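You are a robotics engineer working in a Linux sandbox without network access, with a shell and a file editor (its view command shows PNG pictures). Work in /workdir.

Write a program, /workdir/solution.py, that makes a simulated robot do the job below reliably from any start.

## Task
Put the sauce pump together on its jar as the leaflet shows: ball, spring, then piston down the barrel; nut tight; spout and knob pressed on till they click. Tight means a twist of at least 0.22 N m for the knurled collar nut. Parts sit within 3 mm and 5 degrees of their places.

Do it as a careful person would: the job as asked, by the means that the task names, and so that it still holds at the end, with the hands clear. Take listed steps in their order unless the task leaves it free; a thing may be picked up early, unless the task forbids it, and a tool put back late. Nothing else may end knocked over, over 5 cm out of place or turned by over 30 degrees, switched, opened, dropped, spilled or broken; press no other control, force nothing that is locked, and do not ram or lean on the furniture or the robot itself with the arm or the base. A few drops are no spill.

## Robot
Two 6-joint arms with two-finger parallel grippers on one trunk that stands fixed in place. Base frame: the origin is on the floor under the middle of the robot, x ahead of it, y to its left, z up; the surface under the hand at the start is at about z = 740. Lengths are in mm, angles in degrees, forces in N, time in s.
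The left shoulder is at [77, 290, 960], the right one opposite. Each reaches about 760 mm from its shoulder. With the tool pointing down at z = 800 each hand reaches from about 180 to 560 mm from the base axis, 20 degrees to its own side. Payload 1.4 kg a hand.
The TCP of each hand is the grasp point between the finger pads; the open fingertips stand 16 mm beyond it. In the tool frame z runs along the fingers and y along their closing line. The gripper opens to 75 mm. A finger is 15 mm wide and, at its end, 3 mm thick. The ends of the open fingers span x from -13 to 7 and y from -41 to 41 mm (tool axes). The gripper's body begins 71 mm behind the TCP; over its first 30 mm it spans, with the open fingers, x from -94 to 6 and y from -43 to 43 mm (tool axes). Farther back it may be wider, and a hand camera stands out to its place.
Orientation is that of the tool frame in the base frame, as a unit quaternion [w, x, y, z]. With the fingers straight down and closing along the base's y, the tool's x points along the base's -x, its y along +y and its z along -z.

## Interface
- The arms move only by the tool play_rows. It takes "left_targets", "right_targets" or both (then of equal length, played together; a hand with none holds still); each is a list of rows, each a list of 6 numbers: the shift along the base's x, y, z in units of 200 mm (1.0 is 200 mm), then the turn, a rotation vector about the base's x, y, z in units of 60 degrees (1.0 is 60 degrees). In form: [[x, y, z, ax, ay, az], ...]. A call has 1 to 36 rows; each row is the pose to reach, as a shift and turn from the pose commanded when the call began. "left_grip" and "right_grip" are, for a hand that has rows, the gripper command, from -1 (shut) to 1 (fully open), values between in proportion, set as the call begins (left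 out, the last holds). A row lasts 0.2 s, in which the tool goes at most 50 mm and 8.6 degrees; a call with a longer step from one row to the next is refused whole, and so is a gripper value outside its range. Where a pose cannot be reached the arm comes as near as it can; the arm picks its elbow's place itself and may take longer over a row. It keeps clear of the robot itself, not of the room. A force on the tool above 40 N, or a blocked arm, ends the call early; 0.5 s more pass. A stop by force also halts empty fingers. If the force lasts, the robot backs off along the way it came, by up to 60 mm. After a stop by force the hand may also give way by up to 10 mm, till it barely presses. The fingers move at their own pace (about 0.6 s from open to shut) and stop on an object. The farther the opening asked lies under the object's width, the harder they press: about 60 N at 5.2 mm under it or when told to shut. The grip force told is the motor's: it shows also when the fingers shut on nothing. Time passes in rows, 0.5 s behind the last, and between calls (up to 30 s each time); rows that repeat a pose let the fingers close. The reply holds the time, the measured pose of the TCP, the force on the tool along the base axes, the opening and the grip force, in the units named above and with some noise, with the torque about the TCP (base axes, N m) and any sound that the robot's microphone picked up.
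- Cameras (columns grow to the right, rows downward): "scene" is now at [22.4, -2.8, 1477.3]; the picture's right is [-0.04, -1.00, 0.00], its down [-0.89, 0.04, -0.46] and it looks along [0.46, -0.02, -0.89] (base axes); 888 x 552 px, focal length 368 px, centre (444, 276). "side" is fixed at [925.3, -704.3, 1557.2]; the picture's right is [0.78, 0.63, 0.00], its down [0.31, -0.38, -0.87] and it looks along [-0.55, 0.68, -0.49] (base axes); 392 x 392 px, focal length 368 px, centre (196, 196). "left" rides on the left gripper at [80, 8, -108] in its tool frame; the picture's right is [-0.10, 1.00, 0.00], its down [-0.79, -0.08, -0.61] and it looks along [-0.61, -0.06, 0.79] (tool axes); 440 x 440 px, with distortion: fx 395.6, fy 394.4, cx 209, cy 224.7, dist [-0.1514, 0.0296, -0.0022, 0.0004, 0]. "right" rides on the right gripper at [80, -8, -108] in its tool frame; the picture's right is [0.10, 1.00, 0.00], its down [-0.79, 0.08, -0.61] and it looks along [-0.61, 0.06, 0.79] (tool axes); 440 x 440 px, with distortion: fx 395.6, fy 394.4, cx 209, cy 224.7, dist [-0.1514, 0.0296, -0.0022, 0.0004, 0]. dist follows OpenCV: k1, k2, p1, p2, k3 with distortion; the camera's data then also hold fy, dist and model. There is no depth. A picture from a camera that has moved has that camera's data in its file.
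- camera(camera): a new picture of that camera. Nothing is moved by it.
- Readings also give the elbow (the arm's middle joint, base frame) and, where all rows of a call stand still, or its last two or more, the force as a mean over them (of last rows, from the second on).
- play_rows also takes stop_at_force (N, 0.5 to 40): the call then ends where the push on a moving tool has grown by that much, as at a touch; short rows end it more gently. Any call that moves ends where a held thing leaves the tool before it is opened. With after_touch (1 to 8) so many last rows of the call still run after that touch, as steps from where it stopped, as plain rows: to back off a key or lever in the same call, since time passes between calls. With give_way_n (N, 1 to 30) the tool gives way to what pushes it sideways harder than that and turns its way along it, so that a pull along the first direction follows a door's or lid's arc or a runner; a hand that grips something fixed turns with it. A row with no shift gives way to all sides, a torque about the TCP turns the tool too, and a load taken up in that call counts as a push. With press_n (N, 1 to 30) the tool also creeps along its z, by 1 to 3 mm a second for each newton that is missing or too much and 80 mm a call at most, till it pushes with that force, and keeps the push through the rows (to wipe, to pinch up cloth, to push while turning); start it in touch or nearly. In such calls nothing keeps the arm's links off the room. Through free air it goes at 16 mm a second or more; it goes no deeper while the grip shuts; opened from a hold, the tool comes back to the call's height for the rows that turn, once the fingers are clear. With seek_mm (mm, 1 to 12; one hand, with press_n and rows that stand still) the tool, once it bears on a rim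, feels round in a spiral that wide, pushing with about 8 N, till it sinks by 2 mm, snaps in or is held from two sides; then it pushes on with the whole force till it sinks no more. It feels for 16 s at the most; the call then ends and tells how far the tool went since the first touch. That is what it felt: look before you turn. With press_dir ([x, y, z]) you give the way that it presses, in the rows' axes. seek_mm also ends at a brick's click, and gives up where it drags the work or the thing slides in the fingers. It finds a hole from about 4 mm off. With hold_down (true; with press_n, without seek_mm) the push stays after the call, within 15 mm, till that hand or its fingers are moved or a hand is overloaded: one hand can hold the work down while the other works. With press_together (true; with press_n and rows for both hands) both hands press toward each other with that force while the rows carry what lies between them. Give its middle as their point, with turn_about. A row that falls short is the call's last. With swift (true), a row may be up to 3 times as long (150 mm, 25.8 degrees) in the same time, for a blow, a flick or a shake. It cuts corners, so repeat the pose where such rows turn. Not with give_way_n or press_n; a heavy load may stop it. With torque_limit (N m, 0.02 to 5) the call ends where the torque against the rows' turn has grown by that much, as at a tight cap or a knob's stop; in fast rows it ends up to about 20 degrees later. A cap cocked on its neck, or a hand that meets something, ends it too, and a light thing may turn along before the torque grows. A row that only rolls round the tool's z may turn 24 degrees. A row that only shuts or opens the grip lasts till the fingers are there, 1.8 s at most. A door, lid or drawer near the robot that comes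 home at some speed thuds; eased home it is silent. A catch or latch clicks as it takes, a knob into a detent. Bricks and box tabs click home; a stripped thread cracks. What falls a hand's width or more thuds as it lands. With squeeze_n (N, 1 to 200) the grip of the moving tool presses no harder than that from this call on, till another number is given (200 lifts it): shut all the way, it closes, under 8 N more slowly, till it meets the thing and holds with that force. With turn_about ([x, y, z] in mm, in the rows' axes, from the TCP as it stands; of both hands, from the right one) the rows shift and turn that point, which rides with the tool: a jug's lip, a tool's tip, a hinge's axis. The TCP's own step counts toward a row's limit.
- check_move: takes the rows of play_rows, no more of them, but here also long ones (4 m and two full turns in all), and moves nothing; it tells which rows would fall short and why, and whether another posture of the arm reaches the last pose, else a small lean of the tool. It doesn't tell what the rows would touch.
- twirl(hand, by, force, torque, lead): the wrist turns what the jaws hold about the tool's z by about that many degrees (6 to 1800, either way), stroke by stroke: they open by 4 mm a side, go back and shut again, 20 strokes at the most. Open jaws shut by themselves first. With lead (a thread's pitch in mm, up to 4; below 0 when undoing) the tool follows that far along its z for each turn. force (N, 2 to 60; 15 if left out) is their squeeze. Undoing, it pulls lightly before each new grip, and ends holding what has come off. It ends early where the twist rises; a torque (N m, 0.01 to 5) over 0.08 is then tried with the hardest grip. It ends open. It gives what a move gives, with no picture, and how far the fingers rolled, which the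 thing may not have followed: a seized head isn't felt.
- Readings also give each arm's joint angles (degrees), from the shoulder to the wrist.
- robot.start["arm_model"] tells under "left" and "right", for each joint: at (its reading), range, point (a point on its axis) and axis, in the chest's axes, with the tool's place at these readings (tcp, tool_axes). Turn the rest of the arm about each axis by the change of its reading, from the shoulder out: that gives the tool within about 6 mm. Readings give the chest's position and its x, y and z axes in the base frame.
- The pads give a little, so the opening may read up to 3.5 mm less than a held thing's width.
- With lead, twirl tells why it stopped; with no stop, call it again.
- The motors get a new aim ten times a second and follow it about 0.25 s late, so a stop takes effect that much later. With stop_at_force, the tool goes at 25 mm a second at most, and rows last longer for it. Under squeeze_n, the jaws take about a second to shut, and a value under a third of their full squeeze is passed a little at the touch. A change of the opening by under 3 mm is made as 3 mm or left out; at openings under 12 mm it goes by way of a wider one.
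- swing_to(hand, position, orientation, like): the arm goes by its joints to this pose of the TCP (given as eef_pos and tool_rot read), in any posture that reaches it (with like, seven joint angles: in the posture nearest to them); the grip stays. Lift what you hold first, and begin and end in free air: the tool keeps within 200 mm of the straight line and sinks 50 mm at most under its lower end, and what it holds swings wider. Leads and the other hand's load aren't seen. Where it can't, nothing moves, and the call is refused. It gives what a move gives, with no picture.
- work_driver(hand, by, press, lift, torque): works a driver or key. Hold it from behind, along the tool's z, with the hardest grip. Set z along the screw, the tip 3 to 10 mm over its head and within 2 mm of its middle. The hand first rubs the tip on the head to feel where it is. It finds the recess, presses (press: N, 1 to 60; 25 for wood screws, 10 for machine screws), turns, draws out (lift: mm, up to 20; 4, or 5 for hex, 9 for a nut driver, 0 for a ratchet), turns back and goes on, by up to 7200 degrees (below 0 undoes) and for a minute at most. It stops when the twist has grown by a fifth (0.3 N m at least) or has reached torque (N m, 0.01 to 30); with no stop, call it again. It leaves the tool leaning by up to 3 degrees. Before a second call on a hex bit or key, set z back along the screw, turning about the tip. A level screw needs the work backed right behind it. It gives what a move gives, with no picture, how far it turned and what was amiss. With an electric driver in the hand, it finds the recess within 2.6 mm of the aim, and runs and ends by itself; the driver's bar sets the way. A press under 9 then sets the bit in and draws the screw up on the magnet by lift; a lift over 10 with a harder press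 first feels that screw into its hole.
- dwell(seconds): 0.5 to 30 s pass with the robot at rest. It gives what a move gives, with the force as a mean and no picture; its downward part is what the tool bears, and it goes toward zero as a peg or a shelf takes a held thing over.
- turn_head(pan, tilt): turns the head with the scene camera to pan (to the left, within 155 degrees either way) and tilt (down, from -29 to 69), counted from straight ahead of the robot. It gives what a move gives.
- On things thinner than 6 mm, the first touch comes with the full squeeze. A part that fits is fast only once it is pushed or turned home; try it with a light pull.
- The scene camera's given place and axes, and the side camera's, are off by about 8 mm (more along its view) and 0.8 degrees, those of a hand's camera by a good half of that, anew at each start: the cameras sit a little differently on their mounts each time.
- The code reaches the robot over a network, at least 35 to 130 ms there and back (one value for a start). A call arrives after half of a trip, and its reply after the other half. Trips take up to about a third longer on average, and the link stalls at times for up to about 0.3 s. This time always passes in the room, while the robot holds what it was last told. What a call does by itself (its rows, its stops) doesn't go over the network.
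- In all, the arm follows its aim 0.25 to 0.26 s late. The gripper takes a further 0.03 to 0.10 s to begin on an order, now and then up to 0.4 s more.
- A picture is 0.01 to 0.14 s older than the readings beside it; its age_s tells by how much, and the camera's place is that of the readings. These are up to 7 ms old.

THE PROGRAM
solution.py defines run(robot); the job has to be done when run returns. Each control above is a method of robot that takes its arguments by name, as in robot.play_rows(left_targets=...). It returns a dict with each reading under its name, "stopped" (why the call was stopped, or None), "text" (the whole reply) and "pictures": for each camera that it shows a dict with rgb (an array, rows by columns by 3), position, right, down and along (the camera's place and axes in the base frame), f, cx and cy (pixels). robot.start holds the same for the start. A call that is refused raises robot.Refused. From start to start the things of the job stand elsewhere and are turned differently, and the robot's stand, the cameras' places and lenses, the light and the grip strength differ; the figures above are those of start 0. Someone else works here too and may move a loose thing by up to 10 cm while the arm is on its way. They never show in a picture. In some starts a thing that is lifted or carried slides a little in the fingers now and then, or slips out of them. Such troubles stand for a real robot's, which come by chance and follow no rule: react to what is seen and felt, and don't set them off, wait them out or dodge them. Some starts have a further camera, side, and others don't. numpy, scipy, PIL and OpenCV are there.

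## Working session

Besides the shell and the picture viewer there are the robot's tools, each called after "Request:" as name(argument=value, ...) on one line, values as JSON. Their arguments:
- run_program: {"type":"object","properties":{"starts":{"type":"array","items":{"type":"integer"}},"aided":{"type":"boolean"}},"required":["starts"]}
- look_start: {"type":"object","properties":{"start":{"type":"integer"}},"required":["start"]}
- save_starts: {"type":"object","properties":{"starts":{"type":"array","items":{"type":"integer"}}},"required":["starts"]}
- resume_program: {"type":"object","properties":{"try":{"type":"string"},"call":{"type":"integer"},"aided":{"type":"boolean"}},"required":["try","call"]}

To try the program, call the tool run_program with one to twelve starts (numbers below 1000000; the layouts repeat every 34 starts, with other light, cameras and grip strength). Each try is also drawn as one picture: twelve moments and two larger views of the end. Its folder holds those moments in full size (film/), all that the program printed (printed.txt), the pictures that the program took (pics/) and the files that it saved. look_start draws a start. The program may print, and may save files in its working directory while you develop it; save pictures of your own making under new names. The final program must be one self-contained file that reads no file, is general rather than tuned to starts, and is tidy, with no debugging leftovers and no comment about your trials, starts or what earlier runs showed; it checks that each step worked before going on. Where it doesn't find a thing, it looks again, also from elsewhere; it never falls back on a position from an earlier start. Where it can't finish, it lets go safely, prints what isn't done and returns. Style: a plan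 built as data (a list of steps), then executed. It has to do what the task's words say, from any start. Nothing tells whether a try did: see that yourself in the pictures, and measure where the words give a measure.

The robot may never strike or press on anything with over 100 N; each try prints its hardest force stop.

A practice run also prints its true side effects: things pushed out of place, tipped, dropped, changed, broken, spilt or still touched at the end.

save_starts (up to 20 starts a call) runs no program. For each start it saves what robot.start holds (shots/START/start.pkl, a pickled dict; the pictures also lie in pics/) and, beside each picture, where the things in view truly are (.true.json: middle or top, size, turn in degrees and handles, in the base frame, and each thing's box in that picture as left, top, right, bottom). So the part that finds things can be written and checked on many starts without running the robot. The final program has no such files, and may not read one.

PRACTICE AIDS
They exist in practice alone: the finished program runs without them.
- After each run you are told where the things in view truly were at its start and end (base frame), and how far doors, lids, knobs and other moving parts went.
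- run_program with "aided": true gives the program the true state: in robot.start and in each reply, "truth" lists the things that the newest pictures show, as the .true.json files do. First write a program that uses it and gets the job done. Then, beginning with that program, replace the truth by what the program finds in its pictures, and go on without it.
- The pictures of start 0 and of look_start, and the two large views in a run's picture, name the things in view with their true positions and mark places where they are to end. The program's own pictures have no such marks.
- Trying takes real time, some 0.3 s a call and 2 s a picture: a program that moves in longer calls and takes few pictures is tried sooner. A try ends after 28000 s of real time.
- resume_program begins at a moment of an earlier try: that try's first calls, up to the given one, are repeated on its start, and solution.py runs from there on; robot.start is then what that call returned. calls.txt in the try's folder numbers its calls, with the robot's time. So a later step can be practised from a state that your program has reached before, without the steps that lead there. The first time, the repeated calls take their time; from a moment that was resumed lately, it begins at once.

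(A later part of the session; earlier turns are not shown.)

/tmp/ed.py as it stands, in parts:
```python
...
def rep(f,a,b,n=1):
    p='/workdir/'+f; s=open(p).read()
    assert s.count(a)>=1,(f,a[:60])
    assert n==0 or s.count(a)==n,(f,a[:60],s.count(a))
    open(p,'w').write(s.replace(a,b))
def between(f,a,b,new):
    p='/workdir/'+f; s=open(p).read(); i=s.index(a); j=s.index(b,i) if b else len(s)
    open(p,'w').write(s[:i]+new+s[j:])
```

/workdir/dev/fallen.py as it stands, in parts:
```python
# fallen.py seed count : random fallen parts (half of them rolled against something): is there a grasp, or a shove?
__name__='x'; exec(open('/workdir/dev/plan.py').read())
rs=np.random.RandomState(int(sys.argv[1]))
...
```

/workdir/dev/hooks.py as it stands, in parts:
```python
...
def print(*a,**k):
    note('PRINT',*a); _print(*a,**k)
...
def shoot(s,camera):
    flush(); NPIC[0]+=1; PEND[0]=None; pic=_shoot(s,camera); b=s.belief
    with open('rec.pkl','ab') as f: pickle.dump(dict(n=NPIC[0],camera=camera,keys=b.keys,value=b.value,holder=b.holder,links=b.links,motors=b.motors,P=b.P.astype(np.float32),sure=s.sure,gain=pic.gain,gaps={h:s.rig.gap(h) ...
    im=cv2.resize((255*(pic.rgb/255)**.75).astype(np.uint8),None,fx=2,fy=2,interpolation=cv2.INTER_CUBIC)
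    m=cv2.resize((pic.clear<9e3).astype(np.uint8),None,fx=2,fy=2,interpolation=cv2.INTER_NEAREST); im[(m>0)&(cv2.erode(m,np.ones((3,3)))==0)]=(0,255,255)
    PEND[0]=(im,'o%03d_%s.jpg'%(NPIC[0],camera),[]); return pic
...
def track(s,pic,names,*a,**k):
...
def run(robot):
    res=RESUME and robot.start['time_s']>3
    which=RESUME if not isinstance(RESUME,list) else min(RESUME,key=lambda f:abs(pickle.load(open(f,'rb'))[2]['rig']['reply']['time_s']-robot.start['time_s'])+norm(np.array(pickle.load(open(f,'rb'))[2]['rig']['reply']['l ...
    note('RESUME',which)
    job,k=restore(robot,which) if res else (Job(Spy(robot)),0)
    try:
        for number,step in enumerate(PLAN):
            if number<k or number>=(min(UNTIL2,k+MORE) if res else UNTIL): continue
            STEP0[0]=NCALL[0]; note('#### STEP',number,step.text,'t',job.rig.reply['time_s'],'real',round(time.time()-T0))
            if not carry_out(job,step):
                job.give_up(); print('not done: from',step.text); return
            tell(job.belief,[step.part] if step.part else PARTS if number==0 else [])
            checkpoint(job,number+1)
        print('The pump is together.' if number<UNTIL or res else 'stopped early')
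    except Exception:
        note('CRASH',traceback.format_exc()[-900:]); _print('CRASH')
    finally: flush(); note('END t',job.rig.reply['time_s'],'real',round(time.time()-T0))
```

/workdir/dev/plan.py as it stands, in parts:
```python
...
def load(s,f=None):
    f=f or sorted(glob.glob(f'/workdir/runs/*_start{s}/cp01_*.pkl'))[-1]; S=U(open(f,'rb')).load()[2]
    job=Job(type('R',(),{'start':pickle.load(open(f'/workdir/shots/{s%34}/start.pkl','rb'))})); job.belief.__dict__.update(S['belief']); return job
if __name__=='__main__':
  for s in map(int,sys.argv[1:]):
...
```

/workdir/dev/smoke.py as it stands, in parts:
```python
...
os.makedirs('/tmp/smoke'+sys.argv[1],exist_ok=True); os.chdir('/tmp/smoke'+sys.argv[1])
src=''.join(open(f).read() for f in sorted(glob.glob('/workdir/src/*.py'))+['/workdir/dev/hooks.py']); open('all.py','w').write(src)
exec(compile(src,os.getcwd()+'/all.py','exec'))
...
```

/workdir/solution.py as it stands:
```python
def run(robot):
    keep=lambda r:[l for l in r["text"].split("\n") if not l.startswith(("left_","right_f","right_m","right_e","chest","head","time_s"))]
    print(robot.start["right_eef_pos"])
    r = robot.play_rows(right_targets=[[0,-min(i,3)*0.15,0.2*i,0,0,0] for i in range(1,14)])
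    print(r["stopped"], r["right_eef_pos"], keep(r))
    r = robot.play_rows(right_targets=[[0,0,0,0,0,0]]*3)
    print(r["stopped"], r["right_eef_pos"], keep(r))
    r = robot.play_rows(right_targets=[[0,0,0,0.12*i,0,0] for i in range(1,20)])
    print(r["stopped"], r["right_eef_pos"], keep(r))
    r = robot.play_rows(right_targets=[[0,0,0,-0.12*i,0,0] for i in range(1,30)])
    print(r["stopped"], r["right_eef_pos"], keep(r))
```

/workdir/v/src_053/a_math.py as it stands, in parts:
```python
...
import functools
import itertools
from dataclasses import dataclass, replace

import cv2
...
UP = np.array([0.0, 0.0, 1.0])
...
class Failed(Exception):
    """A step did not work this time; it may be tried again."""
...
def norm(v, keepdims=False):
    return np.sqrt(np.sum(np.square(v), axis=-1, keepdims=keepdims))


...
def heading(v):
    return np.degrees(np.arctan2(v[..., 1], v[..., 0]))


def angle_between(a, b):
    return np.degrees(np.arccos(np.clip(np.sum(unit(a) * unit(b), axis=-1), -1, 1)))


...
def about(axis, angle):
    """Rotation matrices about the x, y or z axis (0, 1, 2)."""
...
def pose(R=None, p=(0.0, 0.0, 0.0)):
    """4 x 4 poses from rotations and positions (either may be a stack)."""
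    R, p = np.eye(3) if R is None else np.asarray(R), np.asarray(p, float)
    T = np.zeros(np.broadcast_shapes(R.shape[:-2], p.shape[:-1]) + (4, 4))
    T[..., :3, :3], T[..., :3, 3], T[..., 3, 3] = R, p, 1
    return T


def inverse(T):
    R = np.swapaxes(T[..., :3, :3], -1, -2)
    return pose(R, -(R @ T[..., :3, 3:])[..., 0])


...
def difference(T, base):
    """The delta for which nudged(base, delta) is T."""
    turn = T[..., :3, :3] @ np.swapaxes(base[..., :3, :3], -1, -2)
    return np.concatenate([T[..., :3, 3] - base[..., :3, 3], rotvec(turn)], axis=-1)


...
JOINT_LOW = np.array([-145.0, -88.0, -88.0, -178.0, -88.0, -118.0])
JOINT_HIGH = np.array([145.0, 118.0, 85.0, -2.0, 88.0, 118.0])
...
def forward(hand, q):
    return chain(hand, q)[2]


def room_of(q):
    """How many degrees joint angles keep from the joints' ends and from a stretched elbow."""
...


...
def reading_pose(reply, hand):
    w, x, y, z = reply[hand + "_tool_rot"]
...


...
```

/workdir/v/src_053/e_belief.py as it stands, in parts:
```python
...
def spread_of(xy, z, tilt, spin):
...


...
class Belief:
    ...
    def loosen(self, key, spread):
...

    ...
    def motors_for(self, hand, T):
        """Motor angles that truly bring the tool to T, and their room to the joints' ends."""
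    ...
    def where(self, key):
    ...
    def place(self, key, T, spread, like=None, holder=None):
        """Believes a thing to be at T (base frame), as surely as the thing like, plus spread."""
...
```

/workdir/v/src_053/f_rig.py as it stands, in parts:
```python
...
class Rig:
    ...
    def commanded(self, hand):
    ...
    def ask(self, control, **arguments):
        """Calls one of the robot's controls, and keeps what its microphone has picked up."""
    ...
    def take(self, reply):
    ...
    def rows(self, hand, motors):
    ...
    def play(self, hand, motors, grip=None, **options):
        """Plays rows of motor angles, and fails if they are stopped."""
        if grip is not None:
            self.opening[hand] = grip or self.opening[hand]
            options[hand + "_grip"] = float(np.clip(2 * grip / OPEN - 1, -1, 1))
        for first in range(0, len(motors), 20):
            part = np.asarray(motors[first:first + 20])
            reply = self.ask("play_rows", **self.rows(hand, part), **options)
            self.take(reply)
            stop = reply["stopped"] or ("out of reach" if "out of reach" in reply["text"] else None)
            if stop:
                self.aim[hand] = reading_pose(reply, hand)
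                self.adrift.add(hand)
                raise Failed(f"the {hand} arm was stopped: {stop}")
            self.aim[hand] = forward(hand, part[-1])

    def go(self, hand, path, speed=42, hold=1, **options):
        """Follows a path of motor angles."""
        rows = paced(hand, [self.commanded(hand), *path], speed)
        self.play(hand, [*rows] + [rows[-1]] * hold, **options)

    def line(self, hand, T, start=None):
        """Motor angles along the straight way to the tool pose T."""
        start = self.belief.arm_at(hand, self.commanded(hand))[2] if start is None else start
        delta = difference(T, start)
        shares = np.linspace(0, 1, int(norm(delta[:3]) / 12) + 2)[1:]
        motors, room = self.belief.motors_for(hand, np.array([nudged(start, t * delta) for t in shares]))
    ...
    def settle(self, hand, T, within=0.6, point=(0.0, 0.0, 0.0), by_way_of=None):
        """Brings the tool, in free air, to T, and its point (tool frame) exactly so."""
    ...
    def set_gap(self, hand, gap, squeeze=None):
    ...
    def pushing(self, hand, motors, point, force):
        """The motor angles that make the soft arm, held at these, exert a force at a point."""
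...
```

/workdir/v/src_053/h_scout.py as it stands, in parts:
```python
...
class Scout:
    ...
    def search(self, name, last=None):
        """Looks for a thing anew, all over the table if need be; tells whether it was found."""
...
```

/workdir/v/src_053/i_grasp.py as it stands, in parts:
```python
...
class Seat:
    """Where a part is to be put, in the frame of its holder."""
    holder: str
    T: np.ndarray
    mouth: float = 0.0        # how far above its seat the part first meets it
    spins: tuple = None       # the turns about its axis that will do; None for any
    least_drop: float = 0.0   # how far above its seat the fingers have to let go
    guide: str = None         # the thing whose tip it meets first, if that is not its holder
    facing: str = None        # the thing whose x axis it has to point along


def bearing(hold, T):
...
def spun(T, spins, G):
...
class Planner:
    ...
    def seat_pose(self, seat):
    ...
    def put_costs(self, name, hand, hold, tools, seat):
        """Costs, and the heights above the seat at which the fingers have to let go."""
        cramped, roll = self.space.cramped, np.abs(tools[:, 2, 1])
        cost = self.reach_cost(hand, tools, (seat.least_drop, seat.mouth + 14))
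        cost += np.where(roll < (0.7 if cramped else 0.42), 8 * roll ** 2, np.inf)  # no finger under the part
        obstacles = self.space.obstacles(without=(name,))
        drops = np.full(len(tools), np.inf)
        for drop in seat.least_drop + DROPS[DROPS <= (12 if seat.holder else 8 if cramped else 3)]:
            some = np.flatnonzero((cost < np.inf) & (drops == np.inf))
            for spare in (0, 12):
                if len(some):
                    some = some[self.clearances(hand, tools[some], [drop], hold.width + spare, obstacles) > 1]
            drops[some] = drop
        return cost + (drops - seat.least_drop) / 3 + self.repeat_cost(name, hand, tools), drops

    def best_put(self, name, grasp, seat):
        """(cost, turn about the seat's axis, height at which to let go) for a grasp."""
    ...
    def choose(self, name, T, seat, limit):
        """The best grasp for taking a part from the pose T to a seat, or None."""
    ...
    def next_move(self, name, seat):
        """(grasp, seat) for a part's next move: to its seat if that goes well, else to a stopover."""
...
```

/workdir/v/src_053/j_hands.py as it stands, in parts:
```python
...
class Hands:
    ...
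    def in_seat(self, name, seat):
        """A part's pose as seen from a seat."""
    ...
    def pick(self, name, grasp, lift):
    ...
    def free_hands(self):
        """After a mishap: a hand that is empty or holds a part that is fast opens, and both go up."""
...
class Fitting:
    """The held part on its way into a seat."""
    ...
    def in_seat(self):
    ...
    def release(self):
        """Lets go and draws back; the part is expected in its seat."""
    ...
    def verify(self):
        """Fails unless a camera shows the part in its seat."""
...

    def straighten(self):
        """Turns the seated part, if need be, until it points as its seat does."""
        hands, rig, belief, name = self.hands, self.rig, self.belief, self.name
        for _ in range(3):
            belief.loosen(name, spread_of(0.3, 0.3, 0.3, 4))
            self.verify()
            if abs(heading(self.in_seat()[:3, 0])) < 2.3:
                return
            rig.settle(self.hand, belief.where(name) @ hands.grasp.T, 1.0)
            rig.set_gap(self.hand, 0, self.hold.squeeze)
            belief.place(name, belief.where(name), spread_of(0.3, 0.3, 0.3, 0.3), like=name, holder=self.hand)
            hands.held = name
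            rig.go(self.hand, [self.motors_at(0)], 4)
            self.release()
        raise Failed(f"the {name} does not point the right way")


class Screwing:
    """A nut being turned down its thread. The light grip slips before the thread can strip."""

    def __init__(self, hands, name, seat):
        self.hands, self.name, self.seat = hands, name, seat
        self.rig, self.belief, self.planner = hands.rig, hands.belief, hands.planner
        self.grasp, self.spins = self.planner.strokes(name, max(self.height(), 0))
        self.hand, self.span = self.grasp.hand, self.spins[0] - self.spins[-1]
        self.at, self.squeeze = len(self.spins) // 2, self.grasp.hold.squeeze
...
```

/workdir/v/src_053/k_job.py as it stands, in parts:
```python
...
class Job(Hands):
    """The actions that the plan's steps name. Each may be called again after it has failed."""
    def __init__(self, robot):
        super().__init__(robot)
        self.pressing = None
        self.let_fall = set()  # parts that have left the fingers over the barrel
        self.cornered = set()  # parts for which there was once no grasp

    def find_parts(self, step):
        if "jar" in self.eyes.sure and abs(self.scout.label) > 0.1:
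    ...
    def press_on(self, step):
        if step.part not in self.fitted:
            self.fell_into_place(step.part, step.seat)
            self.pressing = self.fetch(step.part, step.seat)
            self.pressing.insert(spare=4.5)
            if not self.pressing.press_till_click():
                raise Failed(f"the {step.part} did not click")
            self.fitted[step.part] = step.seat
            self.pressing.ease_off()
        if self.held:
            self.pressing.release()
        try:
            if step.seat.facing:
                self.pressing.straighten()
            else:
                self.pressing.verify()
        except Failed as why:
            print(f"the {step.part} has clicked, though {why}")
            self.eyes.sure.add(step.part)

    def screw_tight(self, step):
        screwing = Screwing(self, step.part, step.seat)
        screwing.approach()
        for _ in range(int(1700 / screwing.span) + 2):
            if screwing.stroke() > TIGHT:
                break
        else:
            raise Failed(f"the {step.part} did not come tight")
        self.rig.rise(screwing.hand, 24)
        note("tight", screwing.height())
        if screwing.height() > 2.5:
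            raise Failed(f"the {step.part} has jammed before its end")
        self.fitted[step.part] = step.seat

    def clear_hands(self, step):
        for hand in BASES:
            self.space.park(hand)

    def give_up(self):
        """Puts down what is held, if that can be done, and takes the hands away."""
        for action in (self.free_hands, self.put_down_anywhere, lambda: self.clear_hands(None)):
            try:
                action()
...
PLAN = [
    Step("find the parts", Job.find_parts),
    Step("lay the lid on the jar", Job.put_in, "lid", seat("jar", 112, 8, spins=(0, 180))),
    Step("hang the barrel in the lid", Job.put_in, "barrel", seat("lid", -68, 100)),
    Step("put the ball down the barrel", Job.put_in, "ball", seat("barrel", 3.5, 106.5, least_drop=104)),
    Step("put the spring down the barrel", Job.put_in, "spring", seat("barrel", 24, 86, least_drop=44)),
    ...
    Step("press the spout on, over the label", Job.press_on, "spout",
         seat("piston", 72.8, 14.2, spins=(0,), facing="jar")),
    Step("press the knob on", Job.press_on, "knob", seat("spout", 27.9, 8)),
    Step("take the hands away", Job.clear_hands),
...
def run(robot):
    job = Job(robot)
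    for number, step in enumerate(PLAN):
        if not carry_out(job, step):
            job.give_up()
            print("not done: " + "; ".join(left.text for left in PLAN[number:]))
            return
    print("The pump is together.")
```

```bash
cd /workdir && cat > /tmp/e4.py <<'EOF'
exec(open('/workdir/dev/ed.py').read())
rep('src/a_math.py','import itertools\n','import itertools\nimport re\n')
between('src/f_rig.py','''        for first in range(0, len(motors), 20):''','''    def go(self, hand, path''','''        for first in range(0, len(motors), 20):
            part = np.clip(motors[first:first + 20], JOINT_LOW + 1, JOINT_HIGH - 1)
            reply = self.ask("play_rows", **self.rows(hand, part), **options)
            self.take(reply)
            stop = reply["stopped"] or ("out of reach" if "out of reach" in reply["text"] else None)
            if stop:
                self.aim[hand] = self.aim_after_stop(hand, part, reply)
                self.adrift.add(hand)
                raise Failed(f"the {hand} arm was stopped: {stop}")
            self.aim[hand] = forward(hand, part[-1])

    def aim_after_stop(self, hand, motors, reply):
        """A stop makes the measured pose the commanded one; a row that falls short leaves it along that row."""
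        measured, short = reading_pose(reply, hand), re.search(r"out of reach\\D*(\\d+)", reply["text"])
        if reply["stopped"] or not short:
            return measured
        ends = [self.commanded(hand), *motors][:int(short[1]) + 1]
        way = forward(hand, np.linspace(ends[-2], ends[-1], 9))
        return way[norm(difference(way, measured) * [1, 1, 1, 5, 5, 5]).argmin()]

''')
rep('src/i_grasp.py','''    facing: str = None        # the thing whose x axis it has to point along
''','''    facing: str = None        # the thing whose x axis it has to point along
    push: float = 0.0         # the force that it may take to get there
''')
rep('src/i_grasp.py','''  # no finger under the part
''','''  # no finger under the part
        if seat.push:
            rest, point = self.belief.motors_for(hand, tools)[0], self.seat_pose(seat)[:3, 3]
            cost += np.maximum(2 - room_of(self.space.rig.pushing(hand, rest, point, -seat.push * UP)), 0) / 3
''')
between('src/j_hands.py','''    def straighten(self):''','''class Screwing''','''    def find_heading(self):
        """Turns the estimate of the seated part about its axis if that explains the pictures far better."""
        eyes, name, T = self.hands.eyes, self.name, self.belief.value[self.name]
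        pictures = [eyes.shoot(camera) for camera in self.cameras]

        def evidence(turn):
            self.belief.value[name] = T @ pose(about(2, turn))
            fits = [eyes.track(picture, [name], np.inf).get(name) for picture in pictures]
            return sum((fit.matched - 0.65) * fit.share for fit in fits if fit) + 0.1 * (turn == 0)

        self.belief.loosen(name, spread_of(0.3, 0.3, 0.3, 4))
        if evidence(0.0) < 0.25:
            self.belief.value[name] = T @ pose(about(2, max(np.arange(0.0, 360, 8), key=evidence)))

    def take_again(self):
        """Closes the fingers on the seated part as they held it before."""
        belief, name = self.belief, self.name
        self.rig.settle(self.hand, belief.where(name) @ self.hands.grasp.T, 1.0)
        self.rig.set_gap(self.hand, 0, self.hold.squeeze)
        belief.place(name, belief.where(name), spread_of(0.3, 0.3, 0.3, 0.3), like=name, holder=self.hand)
        self.hands.held = name

    def turn_home(self):
        """Turns the seated part until it points as its seat does."""
        turn = heading(self.in_seat()[:3, 0])
        spins = np.linspace(turn, 0, int(abs(turn) / 4) + 2)[1:]
        tools = spun(self.planner.seat_pose(self.seat), spins, inverse(self.belief.value[self.name]))
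        self.rig.go(self.hand, self.belief.motors_for(self.hand, tools)[0], 4)


''')
between('src/k_job.py','''        try:
            if step.seat.facing:''','''    def screw_tight''','''        try:
            if step.seat.facing:
                self.straighten(step.part, step.seat)
            else:
                self.pressing.verify()
        except Failed as why:
            self.doubts.append(f"the {step.part} has clicked, but {why}")
            self.eyes.sure.add(step.part)
            self.free_hands()

    def straighten(self, name, seat):
        """Turns a seated part, if need be, until it points as its seat does."""
        for _ in range(4):
            self.pressing.find_heading()
            self.pressing.verify()
            turn = abs(heading(self.in_seat(name, seat)[:3, 0]))
            if turn < 2.3:
                return
            if turn < 10:
                self.pressing.take_again()
            elif grasp := self.planner.choose(name, self.belief.where(name), seat, 16.0):
                self.pick(name, grasp, 0.0)
                self.pressing = Fitting(self, seat)
            else:
                break
            self.pressing.turn_home()
            self.pressing.release()
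        raise Failed(f"the {name} does not point the right way")

''')
rep('src/k_job.py','''        self.cornered = set()  # parts for which there was once no grasp
''','''        self.cornered = set()  # parts for which there was once no grasp
        self.doubts = []       # what could not be made sure of, though the job can go on
''')
rep('src/k_job.py','''spins=(0,), facing="jar")),''','''spins=(0,), facing="jar", push=22)),''')
rep('src/k_job.py','''seat("spout", 27.9, 8)),''','''seat("spout", 27.9, 8, push=22)),''')
rep('src/k_job.py','''            print("not done: " + "; ".join(left.text for left in PLAN[number:]))
            return
    print("The pump is together.")
''','''            print("not done: " + "; ".join(job.doubts + [left.text for left in PLAN[number:]]))
            return
    print("not made sure of: " + "; ".join(job.doubts) if job.doubts else "The pump is together.")
''')
rep('dev/hooks.py',"print('The pump is together.' if","print(job.doubts,'The pump is together.' if")
EOF
python3 /tmp/e4.py && python3 final.py && cat > dev/pushroom.py <<'EOF'
exec(open('/workdir/dev/plan.py').read().split("if __name__")[0])
import dataclasses
for f in sys.argv[1:]:
    s=int(f.split('start')[1].split('/')[0]); job=load(s,f); b=job.belief; out=str(s)+' L%d'%(s%34)
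    for st in PLAN[1:]:
        n=st.part
        if not n: continue
        if st.action is Job.press_on:
            for seat in (dataclasses.replace(st.seat,push=0),st.seat):
                try:
                    g,stop=job.planner.next_move(n,seat)
                    if not stop.holder: g=job.planner.choose(n,stop.T,seat,16.)
                    c,spin,_=job.planner.best_put(n,g,seat); P=job.planner.seat_pose(seat)
                    q=b.motors_for(g.hand,spun(P,spin,g.T))[0]
                    out+=' | %s %s%s %.1f lean %.0f room %.0f'%(n[0],g.hand[0],'' if stop.holder else '*',g.cost,angle_between(g.T[:3,2],-UP),room_of(job.rig.pushing(g.hand,q,P[:3,3],-22*UP)))
                except Exception as e: out+=' | FAIL '+str(e)[:20]
        b.place(n,job.planner.seat_pose(st.seat),np.eye(6),st.seat.holder,st.seat.holder)
    print(out,flush=True)
EOF
python3 - <<'EOF' > /tmp/cps.txt
import glob
D={}
for f in sorted(glob.glob('/workdir/runs/0[234]*_start*/cp01_*.pkl'),key=lambda f:(f.split('/')[3],-int(f.split('_')[-1][:-4]))):
    if f.split('/')[3][:3] in('043','044','045','046','047'): continue
    D[int(f.split('start')[1].split('/')[0])%34]=f
print('\n'.join(D[k] for k in sorted(D)))
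EOF
wc -l /tmp/cps.txt; (timeout 400 python3 dev/pushroom.py $(sed -n '1~2p' /tmp/cps.txt) > /tmp/pr1.txt 2>&1 & timeout 400 python3 dev/pushroom.py $(sed -n '2~2p' /tmp/cps.txt) > /tmp/pr2.txt 2>&1; wait); cat /tmp/pr1.txt /tmp/pr2.txt | cut -c1-150
```

```text
3238 lines; longest 116
33 /tmp/cps.txt
306 L0 | s r 1.0 lean 28 room 25 | s r 1.0 lean 28 room 25 | k r 2.4 lean 28 room 20 | k r 2.4 lean 28 room 20
308 L2 | s r 0.7 lean 28 room 26 | s r 0.7 lean 28 room 26 | k l 1.5 lean 10 room 15 | k l 1.5 lean 10 room 15
310 L4 | s l 2.8 lean 42 room 20 | s l 2.8 lean 42 room 20 | k l 1.7 lean 20 room 23 | k l 1.7 lean 20 room 23
176 L6 | s r* 1.3 lean 20 room 13 | s r* 1.3 lean 20 room 13 | k r 2.0 lean 28 room 20 | k r 2.0 lean 28 room 20
144 L8 | s l* 0.6 lean 20 room 23 | s l* 0.6 lean 20 room 23 | k r 2.7 lean 42 room 22 | k r 2.7 lean 42 room 22
316 L10 | s r 3.3 lean 42 room 12 | s r 3.3 lean 42 room 12 | k r 2.2 lean 35 room 19 | k r 2.2 lean 35 room 19
318 L12 | s r 0.8 lean 20 room 23 | s r 0.8 lean 20 room 23 | k r 1.7 lean 20 room 21 | k r 1.7 lean 20 room 21
320 L14 | s r 1.2 lean 28 room 18 | s r 1.2 lean 28 room 18 | k r 2.0 lean 28 room 17 | k r 2.0 lean 28 room 17
118 L16 | s l* 1.5 lean 35 room 18 | s l* 1.5 lean 35 room 18 | k r 2.1 lean 35 room 21 | k r 2.1 lean 35 room 21
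358 L18 | s r 1.4 lean 28 room 18 | s r 1.4 lean 28 room 18 | k r 1.7 lean 20 room 14 | k r 1.7 lean 20 room 14
360 L20 | s l* 0.6 lean 10 room 20 | s l* 0.6 lean 10 room 20 | k r 1.6 lean 28 room 18 | k r 1.6 lean 28 room 18
362 L22 | s r 2.1 lean 42 room 23 | s r 2.1 lean 42 room 23 | k r 3.0 lean 42 room 25 | k r 3.0 lean 42 room 25
330 L24 | s r* 1.2 lean 28 room 20 | s r* 1.2 lean 28 room 20 | k r 2.4 lean 35 room 25 | k r 2.4 lean 35 room 25
366 L26 | s r 1.0 lean 28 room 19 | s r 1.0 lean 28 room 19 | k l 2.2 lean 28 room 28 | k l 2.2 lean 28 room 28
369 L29 | s r 1.2 lean 28 room 18 | s r 1.2 lean 28 room 18 | k r 1.9 lean 20 room 12 | k r 1.9 lean 20 room 12
371 L31 | s r 0.6 lean 20 room 22 | s r 0.6 lean 20 room 22 | k r 1.7 lean 20 room 16 | k r 1.7 lean 20 room 16
33 L33 | s r 1.1 lean 28 room 25 | s r 1.1 lean 28 room 25 | k r 2.0 lean 28 room 22 | k r 2.0 lean 28 room 22
375 L1 | s r 2.4 lean 52 room 23 | s r 2.4 lean 52 room 23 | k r 3.6 lean 52 room 22 | k r 3.6 lean 52 room 22
309 L3 | s l* 0.6 lean 20 room 16 | s l* 0.6 lean 20 room 16 | k l 2.2 lean 28 room 21 | k l 2.2 lean 28 room 21
379 L5 | s r 1.6 lean 15 room 11 | s r 1.6 lean 15 room 11 | k r 1.9 lean 20 room 19 | k r 1.9 lean 20 room 19
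7 L7 | s r 1.4 lean 35 room 23 | s r 1.4 lean 35 room 23 | k r 2.4 lean 35 room 22 | k r 2.4 lean 35 room 22
349 L9 | s r 1.0 lean 28 room 17 | s r 1.0 lean 28 room 17 | k r 1.5 lean 28 room 14 | k r 1.5 lean 28 room 14
351 L11 | s r 0.4 lean 20 room 24 | s r 0.4 lean 20 room 24 | k r 1.1 lean 20 room 20 | k r 1.1 lean 20 room 20
115 L13 | s r 1.0 lean 20 room 17 | s r 1.0 lean 20 room 17 | k l 1.7 lean 20 room 21 | k l 1.7 lean 20 room 21
253 L15 | s l* 1.8 lean 15 room 12 | s l* 1.8 lean 15 room 12 | k r 2.7 lean 42 room 22 | k r 2.7 lean 42 room 22
323 L17 | s r 1.6 lean 28 room 10 | s r 1.6 lean 28 room 10 | k l 2.1 lean 28 room 21 | k l 2.1 lean 28 room 21
325 L19 | s r 0.7 lean 20 room 15 | s r 0.7 lean 20 room 15 | k r 1.7 lean 20 room 15 | k r 1.7 lean 20 room 15
327 L21 | s r 2.3 lean 42 room 17 | s r 2.3 lean 42 room 17 | k l 2.2 lean 35 room 27 | k l 2.2 lean 35 room 27
193 L23 | s r 3.8 lean 15 room 2 | s r 3.8 lean 15 room 2 | k r 2.3 lean 28 room 21 | k r 2.3 lean 28 room 21
263 L25 | s r 2.5 lean 42 room 19 | s r 2.5 lean 42 room 19 | k l 2.7 lean 42 room 40 | k l 2.7 lean 42 room 40
197 L27 | s l* 0.5 lean 20 room 17 | s l* 0.5 lean 20 room 17 | k r 4.4 lean 30 room 3 | k r 4.4 lean 30 room 3
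132 L30 | s l* 1.2 lean 28 room 19 | s l* 1.2 lean 28 room 19 | k l 2.2 lean 35 room 31 | k l 2.2 lean 35 room 31
168 L32 | s l* 1.0 lean 28 room 17 | s l* 1.0 lean 28 room 17 | k r 1.8 lean 35 room 18 | k r 1.8 lean 35 room 18
```

```bash
cd /workdir && wc -l src/*.py solution.py && ls dev v && cat src/k_job.py
```

```text
   215 src/a_math.py
   207 src/b_shapes.py
    64 src/c_parts.py
   130 src/c_robot.py
   360 src/d_vision.py
   178 src/e_belief.py
   162 src/f_rig.py
   166 src/g_space.py
   174 src/h_eyes.py
   266 src/h_find.py
   264 src/h_scout.py
   433 src/i_grasp.py
   437 src/j_hands.py
   208 src/k_job.py
  3238 solution.py
  6502 total
dev:
balls.py
base.py
bundle.py
camshape.py
classes.py
coil.py
collect.py
colstat.py
e1.py
e2.py
e3.py
ed.py
ekf1.py
entries.py
fallen.py
findtest.py
fingerfit.py
flip.py
hooks.py
label.py
lib.py
lidgone.py
p1.py
p10.py
p11.py
p12.py
p13.py
p14.py
p15.py
p16.py
p2.py
p3.py
p4.py
p5.py
p6.py
p7.py
p8.py
p9.py
perchcheck.py
plan.py
planall.py
prof.py
pushroom.py
recs.py
refind.py
replay.py
resume.txt
scenedet.py
sfm.py
sfm2.py
sfm3.py
shapefit.py
shove.py
shove0.py
show.py
slides.py
sm.sh
smoke.py
spoutset.py
stats.py
surv.py
why.py
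why2.py
world.py
x1.py

v:
a.png
a.txt
b.png
b.txt
cand_048.py
cand_050.py
cand_053.py
col.pkl
f0.png
f1.png
f10.png
f11.png
f12.png
f13.png
f14.png
f15.png
f16.png
f17.png
f18.png
f19.png
f2.png
f20.png
f21.png
f22.png
f23.png
f24.png
f25.png
f26.png
f27.png
f28.png
f29.png
f3.png
f30.png
f31.png
f32.png
f33.png
f38.png
f39.png
f40.png
f41.png
f43.png
f45.png
f47.png
f48.png
f5.png
f50.png
f52.png
f56.png
f6.png
f60.png
f7.png
f8.png
f9.png
fallback_final.py
fallen1.txt
fallen2.txt
fallen3.txt
final_run041.py
final_run050.py
final_run053.py
fit_ball.png
fit_barrel.png
fit_bush.png
fit_jar.png
fit_knob.png
fit_lid.png
fit_nut.png
fit_peg.png
fit_piston.png
fit_ring.png
fit_spout.png
fit_spring.png
fit_stand.png
fit_tee.png
m.png
m1.png
m2.png
plan2.txt
planall_after.txt
planall_before.txt
sc0.png
sc1.png
sc2.png
src_036
src_048
src_053
src_run041
w1.txt
w2.txt
# ---------------------------------------------------------------- the job

ATTEMPTS = 10
MISHAPS = (Failed, ValueError, LookupError)  # the latter two when a picture leaves nothing to work with


@dataclass(frozen=True)
class Step:
    text: str
    action: object
    part: str = None
    seat: Seat = None


class Job(Hands):
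    """The actions that the plan's steps name. Each may be called again after it has failed."""

    def __init__(self, robot):
        super().__init__(robot)
        self.pressing = None
        self.let_fall = set()  # parts that have left the fingers over the barrel
        self.cornered = set()  # parts for which there was once no grasp
        self.doubts = []       # what could not be made sure of, though the job can go on

    def find_parts(self, step):
        if "jar" in self.eyes.sure and abs(self.scout.label) > 0.1:
            self.scout.review(PARTS)
        else:
            self.scout.survey()

    def plan_move(self, name, seat):
        """A part that no grasp suits is looked at again and, if that does not help, slid into the open."""
        try:
            return self.planner.next_move(name, seat)
        except Failed:
            self.eyes.sure.discard(name)
            if name in self.cornered:
                self.slide_out(name)
            self.cornered.add(name)
            raise

    def fetch(self, name, seat):
        """Gets a part into a hand that can put it into its seat, setting it down between if need be."""
        if self.held and self.misfits >= 2 and name != "ball":  # it may be held the wrong way round
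            self.put_down_anywhere()
            self.scout.locate(name)
        for _ in range(5):
            stop = seat
            self.scout.review([part for part in PARTS if part not in self.fitted and not self.held])
            if self.held is None:
                grasp, stop = self.plan_move(name, seat)
                note("==", name, grasp.hand, grasp.cost, "lean", angle_between(grasp.T[:3, 2], -UP), "w", grasp.hold.width, "to", stop.holder)
                X = self.in_seat(name, seat)
                inside = norm(X[:2, 3]) < 20 and X[2, 3] > -10
                self.pick(name, grasp, max(APPROACH[-1], inside * (seat.mouth + 14 - X[2, 3])))
            stop = self.planner.next_stop(name, self.grasp, seat, stop)
            if stop is seat:
                for part in self.fitted:
                    self.belief.loosen(part, spread_of(0.25, 0.05, 0.3, 0.2))
                return Fitting(self, seat)
            self.put_aside(stop)
        raise Failed(f"the {name} cannot be taken in a way that suits its place")

    def put_aside(self, stop):
        fitting = Fitting(self, stop)
        fitting.set_down()
        fitting.release()
        self.scout.recheck(fitting.name, fitting.hand)

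    def fell_into_place(self, name, seat):
        """Looks for a part that was lost over its seat; tells whether it has got there by itself."""
        if self.held or name in self.eyes.sure:
            return False
        X = self.in_seat(name, seat) if name in self.belief.value else None
        over_seat = X is not None and norm(X[:2, 3]) < 12
        if name in HIDDEN and (over_seat or name in self.let_fall):
            self.let_fall.add(name)
            return not self.scout.search(name)
        if not over_seat:
            return False
        T = self.planner.seat_pose(seat) @ pose(about(2, heading(X[:3, 0])))
        return self.scout.find_over(name, T, seat.holder, seat.mouth + 10) and self.sits(name, seat)

    def put_in(self, step):
        if not self.fell_into_place(step.part, step.seat):
            fitting = self.fetch(step.part, step.seat)
            fitting.insert()
            fitting.release()
            if step.part in HIDDEN:
                fitting.verify_fall()
            else:
                fitting.verify()
        self.fitted[step.part] = step.seat

    def press_on(self, step):
        if step.part not in self.fitted:
            self.fell_into_place(step.part, step.seat)
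            self.pressing = self.fetch(step.part, step.seat)
            self.pressing.insert(spare=4.5)
            if not self.pressing.press_till_click():
                raise Failed(f"the {step.part} did not click")
            self.fitted[step.part] = step.seat
            self.pressing.ease_off()
        if self.held:
            self.pressing.release()
        try:
            if step.seat.facing:
                self.straighten(step.part, step.seat)
            else:
                self.pressing.verify()
        except Failed as why:
            self.doubts.append(f"the {step.part} has clicked, but {why}")
            self.eyes.sure.add(step.part)
            self.free_hands()

    def straighten(self, name, seat):
        """Turns a seated part, if need be, until it points as its seat does."""
        for _ in range(4):
            self.pressing.find_heading()
            self.pressing.verify()
            turn = abs(heading(self.in_seat(name, seat)[:3, 0]))
            if turn < 2.3:
                return
            if turn < 10:
                self.pressing.take_again()
            elif grasp := self.planner.choose(name, self.belief.where(name), seat, 16.0):
                self.pick(name, grasp, 0.0)
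                self.pressing = Fitting(self, seat)
            else:
                break
            self.pressing.turn_home()
            self.pressing.release()
        raise Failed(f"the {name} does not point the right way")

    def screw_tight(self, step):
        screwing = Screwing(self, step.part, step.seat)
        screwing.approach()
        for _ in range(int(1700 / screwing.span) + 2):
            if screwing.stroke() > TIGHT:
                break
        else:
            raise Failed(f"the {step.part} did not come tight")
        self.rig.rise(screwing.hand, 24)
        note("tight", screwing.height())
        if screwing.height() > 2.5:
            raise Failed(f"the {step.part} has jammed before its end")
        self.fitted[step.part] = step.seat

    def clear_hands(self, step):
        for hand in BASES:
            self.space.park(hand)

    def give_up(self):
        """Puts down what is held, if that can be done, and takes the hands away."""
        for action in (self.free_hands, self.put_down_anywhere, lambda: self.clear_hands(None)):
            try:
                action()
            except MISHAPS as why:
                print(f"while stopping: {why}")

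    def put_down_anywhere(self):
        if self.held:
            self.put_aside(self.planner.next_stop(self.held, self.grasp, None, None))


def seat(holder, z, mouth=0.0, **details):
    return Seat(holder, pose(p=z * UP), mouth, **details)


PLAN = [
    Step("find the parts", Job.find_parts),
    Step("lay the lid on the jar", Job.put_in, "lid", seat("jar", 112, 8, spins=(0, 180))),
    Step("hang the barrel in the lid", Job.put_in, "barrel", seat("lid", -68, 100)),
    Step("put the ball down the barrel", Job.put_in, "ball", seat("barrel", 3.5, 106.5, least_drop=104)),
    Step("put the spring down the barrel", Job.put_in, "spring", seat("barrel", 24, 86, least_drop=44)),
    Step("put the piston down the barrel", Job.put_in, "piston", seat("barrel", 88, 22)),
    Step("slide the bush down the rod", Job.put_in, "bush", seat("barrel", 103.8, 71, guide="piston")),
    Step("set the nut on the lid's neck", Job.put_in, "nut", seat("lid", 29.5, 77.5, guide="piston")),
    Step("screw the nut tight", Job.screw_tight, "nut", seat("lid", 20.5)),
    Step("press the spout on, over the label", Job.press_on, "spout",
         seat("piston", 72.8, 14.2, spins=(0,), facing="jar", push=22)),
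    Step("press the knob on", Job.press_on, "knob", seat("spout", 27.9, 8, push=22)),
    Step("take the hands away", Job.clear_hands),
]


def carry_out(job, step):
    """Tries a step until it works; tells whether it did."""
    for attempt in range(ATTEMPTS):
        try:
            if attempt:
                job.free_hands()
            step.action(job, step)
            return True
        except MISHAPS as why:
            note("TRACE", "" if isinstance(why, Failed) else traceback.format_exc()[-900:])
            print(f"{step.text}: {why}")
    return False


def run(robot):
    job = Job(robot)
    for number, step in enumerate(PLAN):
        if not carry_out(job, step):
            job.give_up()
            print("not done: " + "; ".join(job.doubts + [left.text for left in PLAN[number:]]))
            return
    print("not made sure of: " + "; ".join(job.doubts) if job.doubts else "The pump is together.")
```

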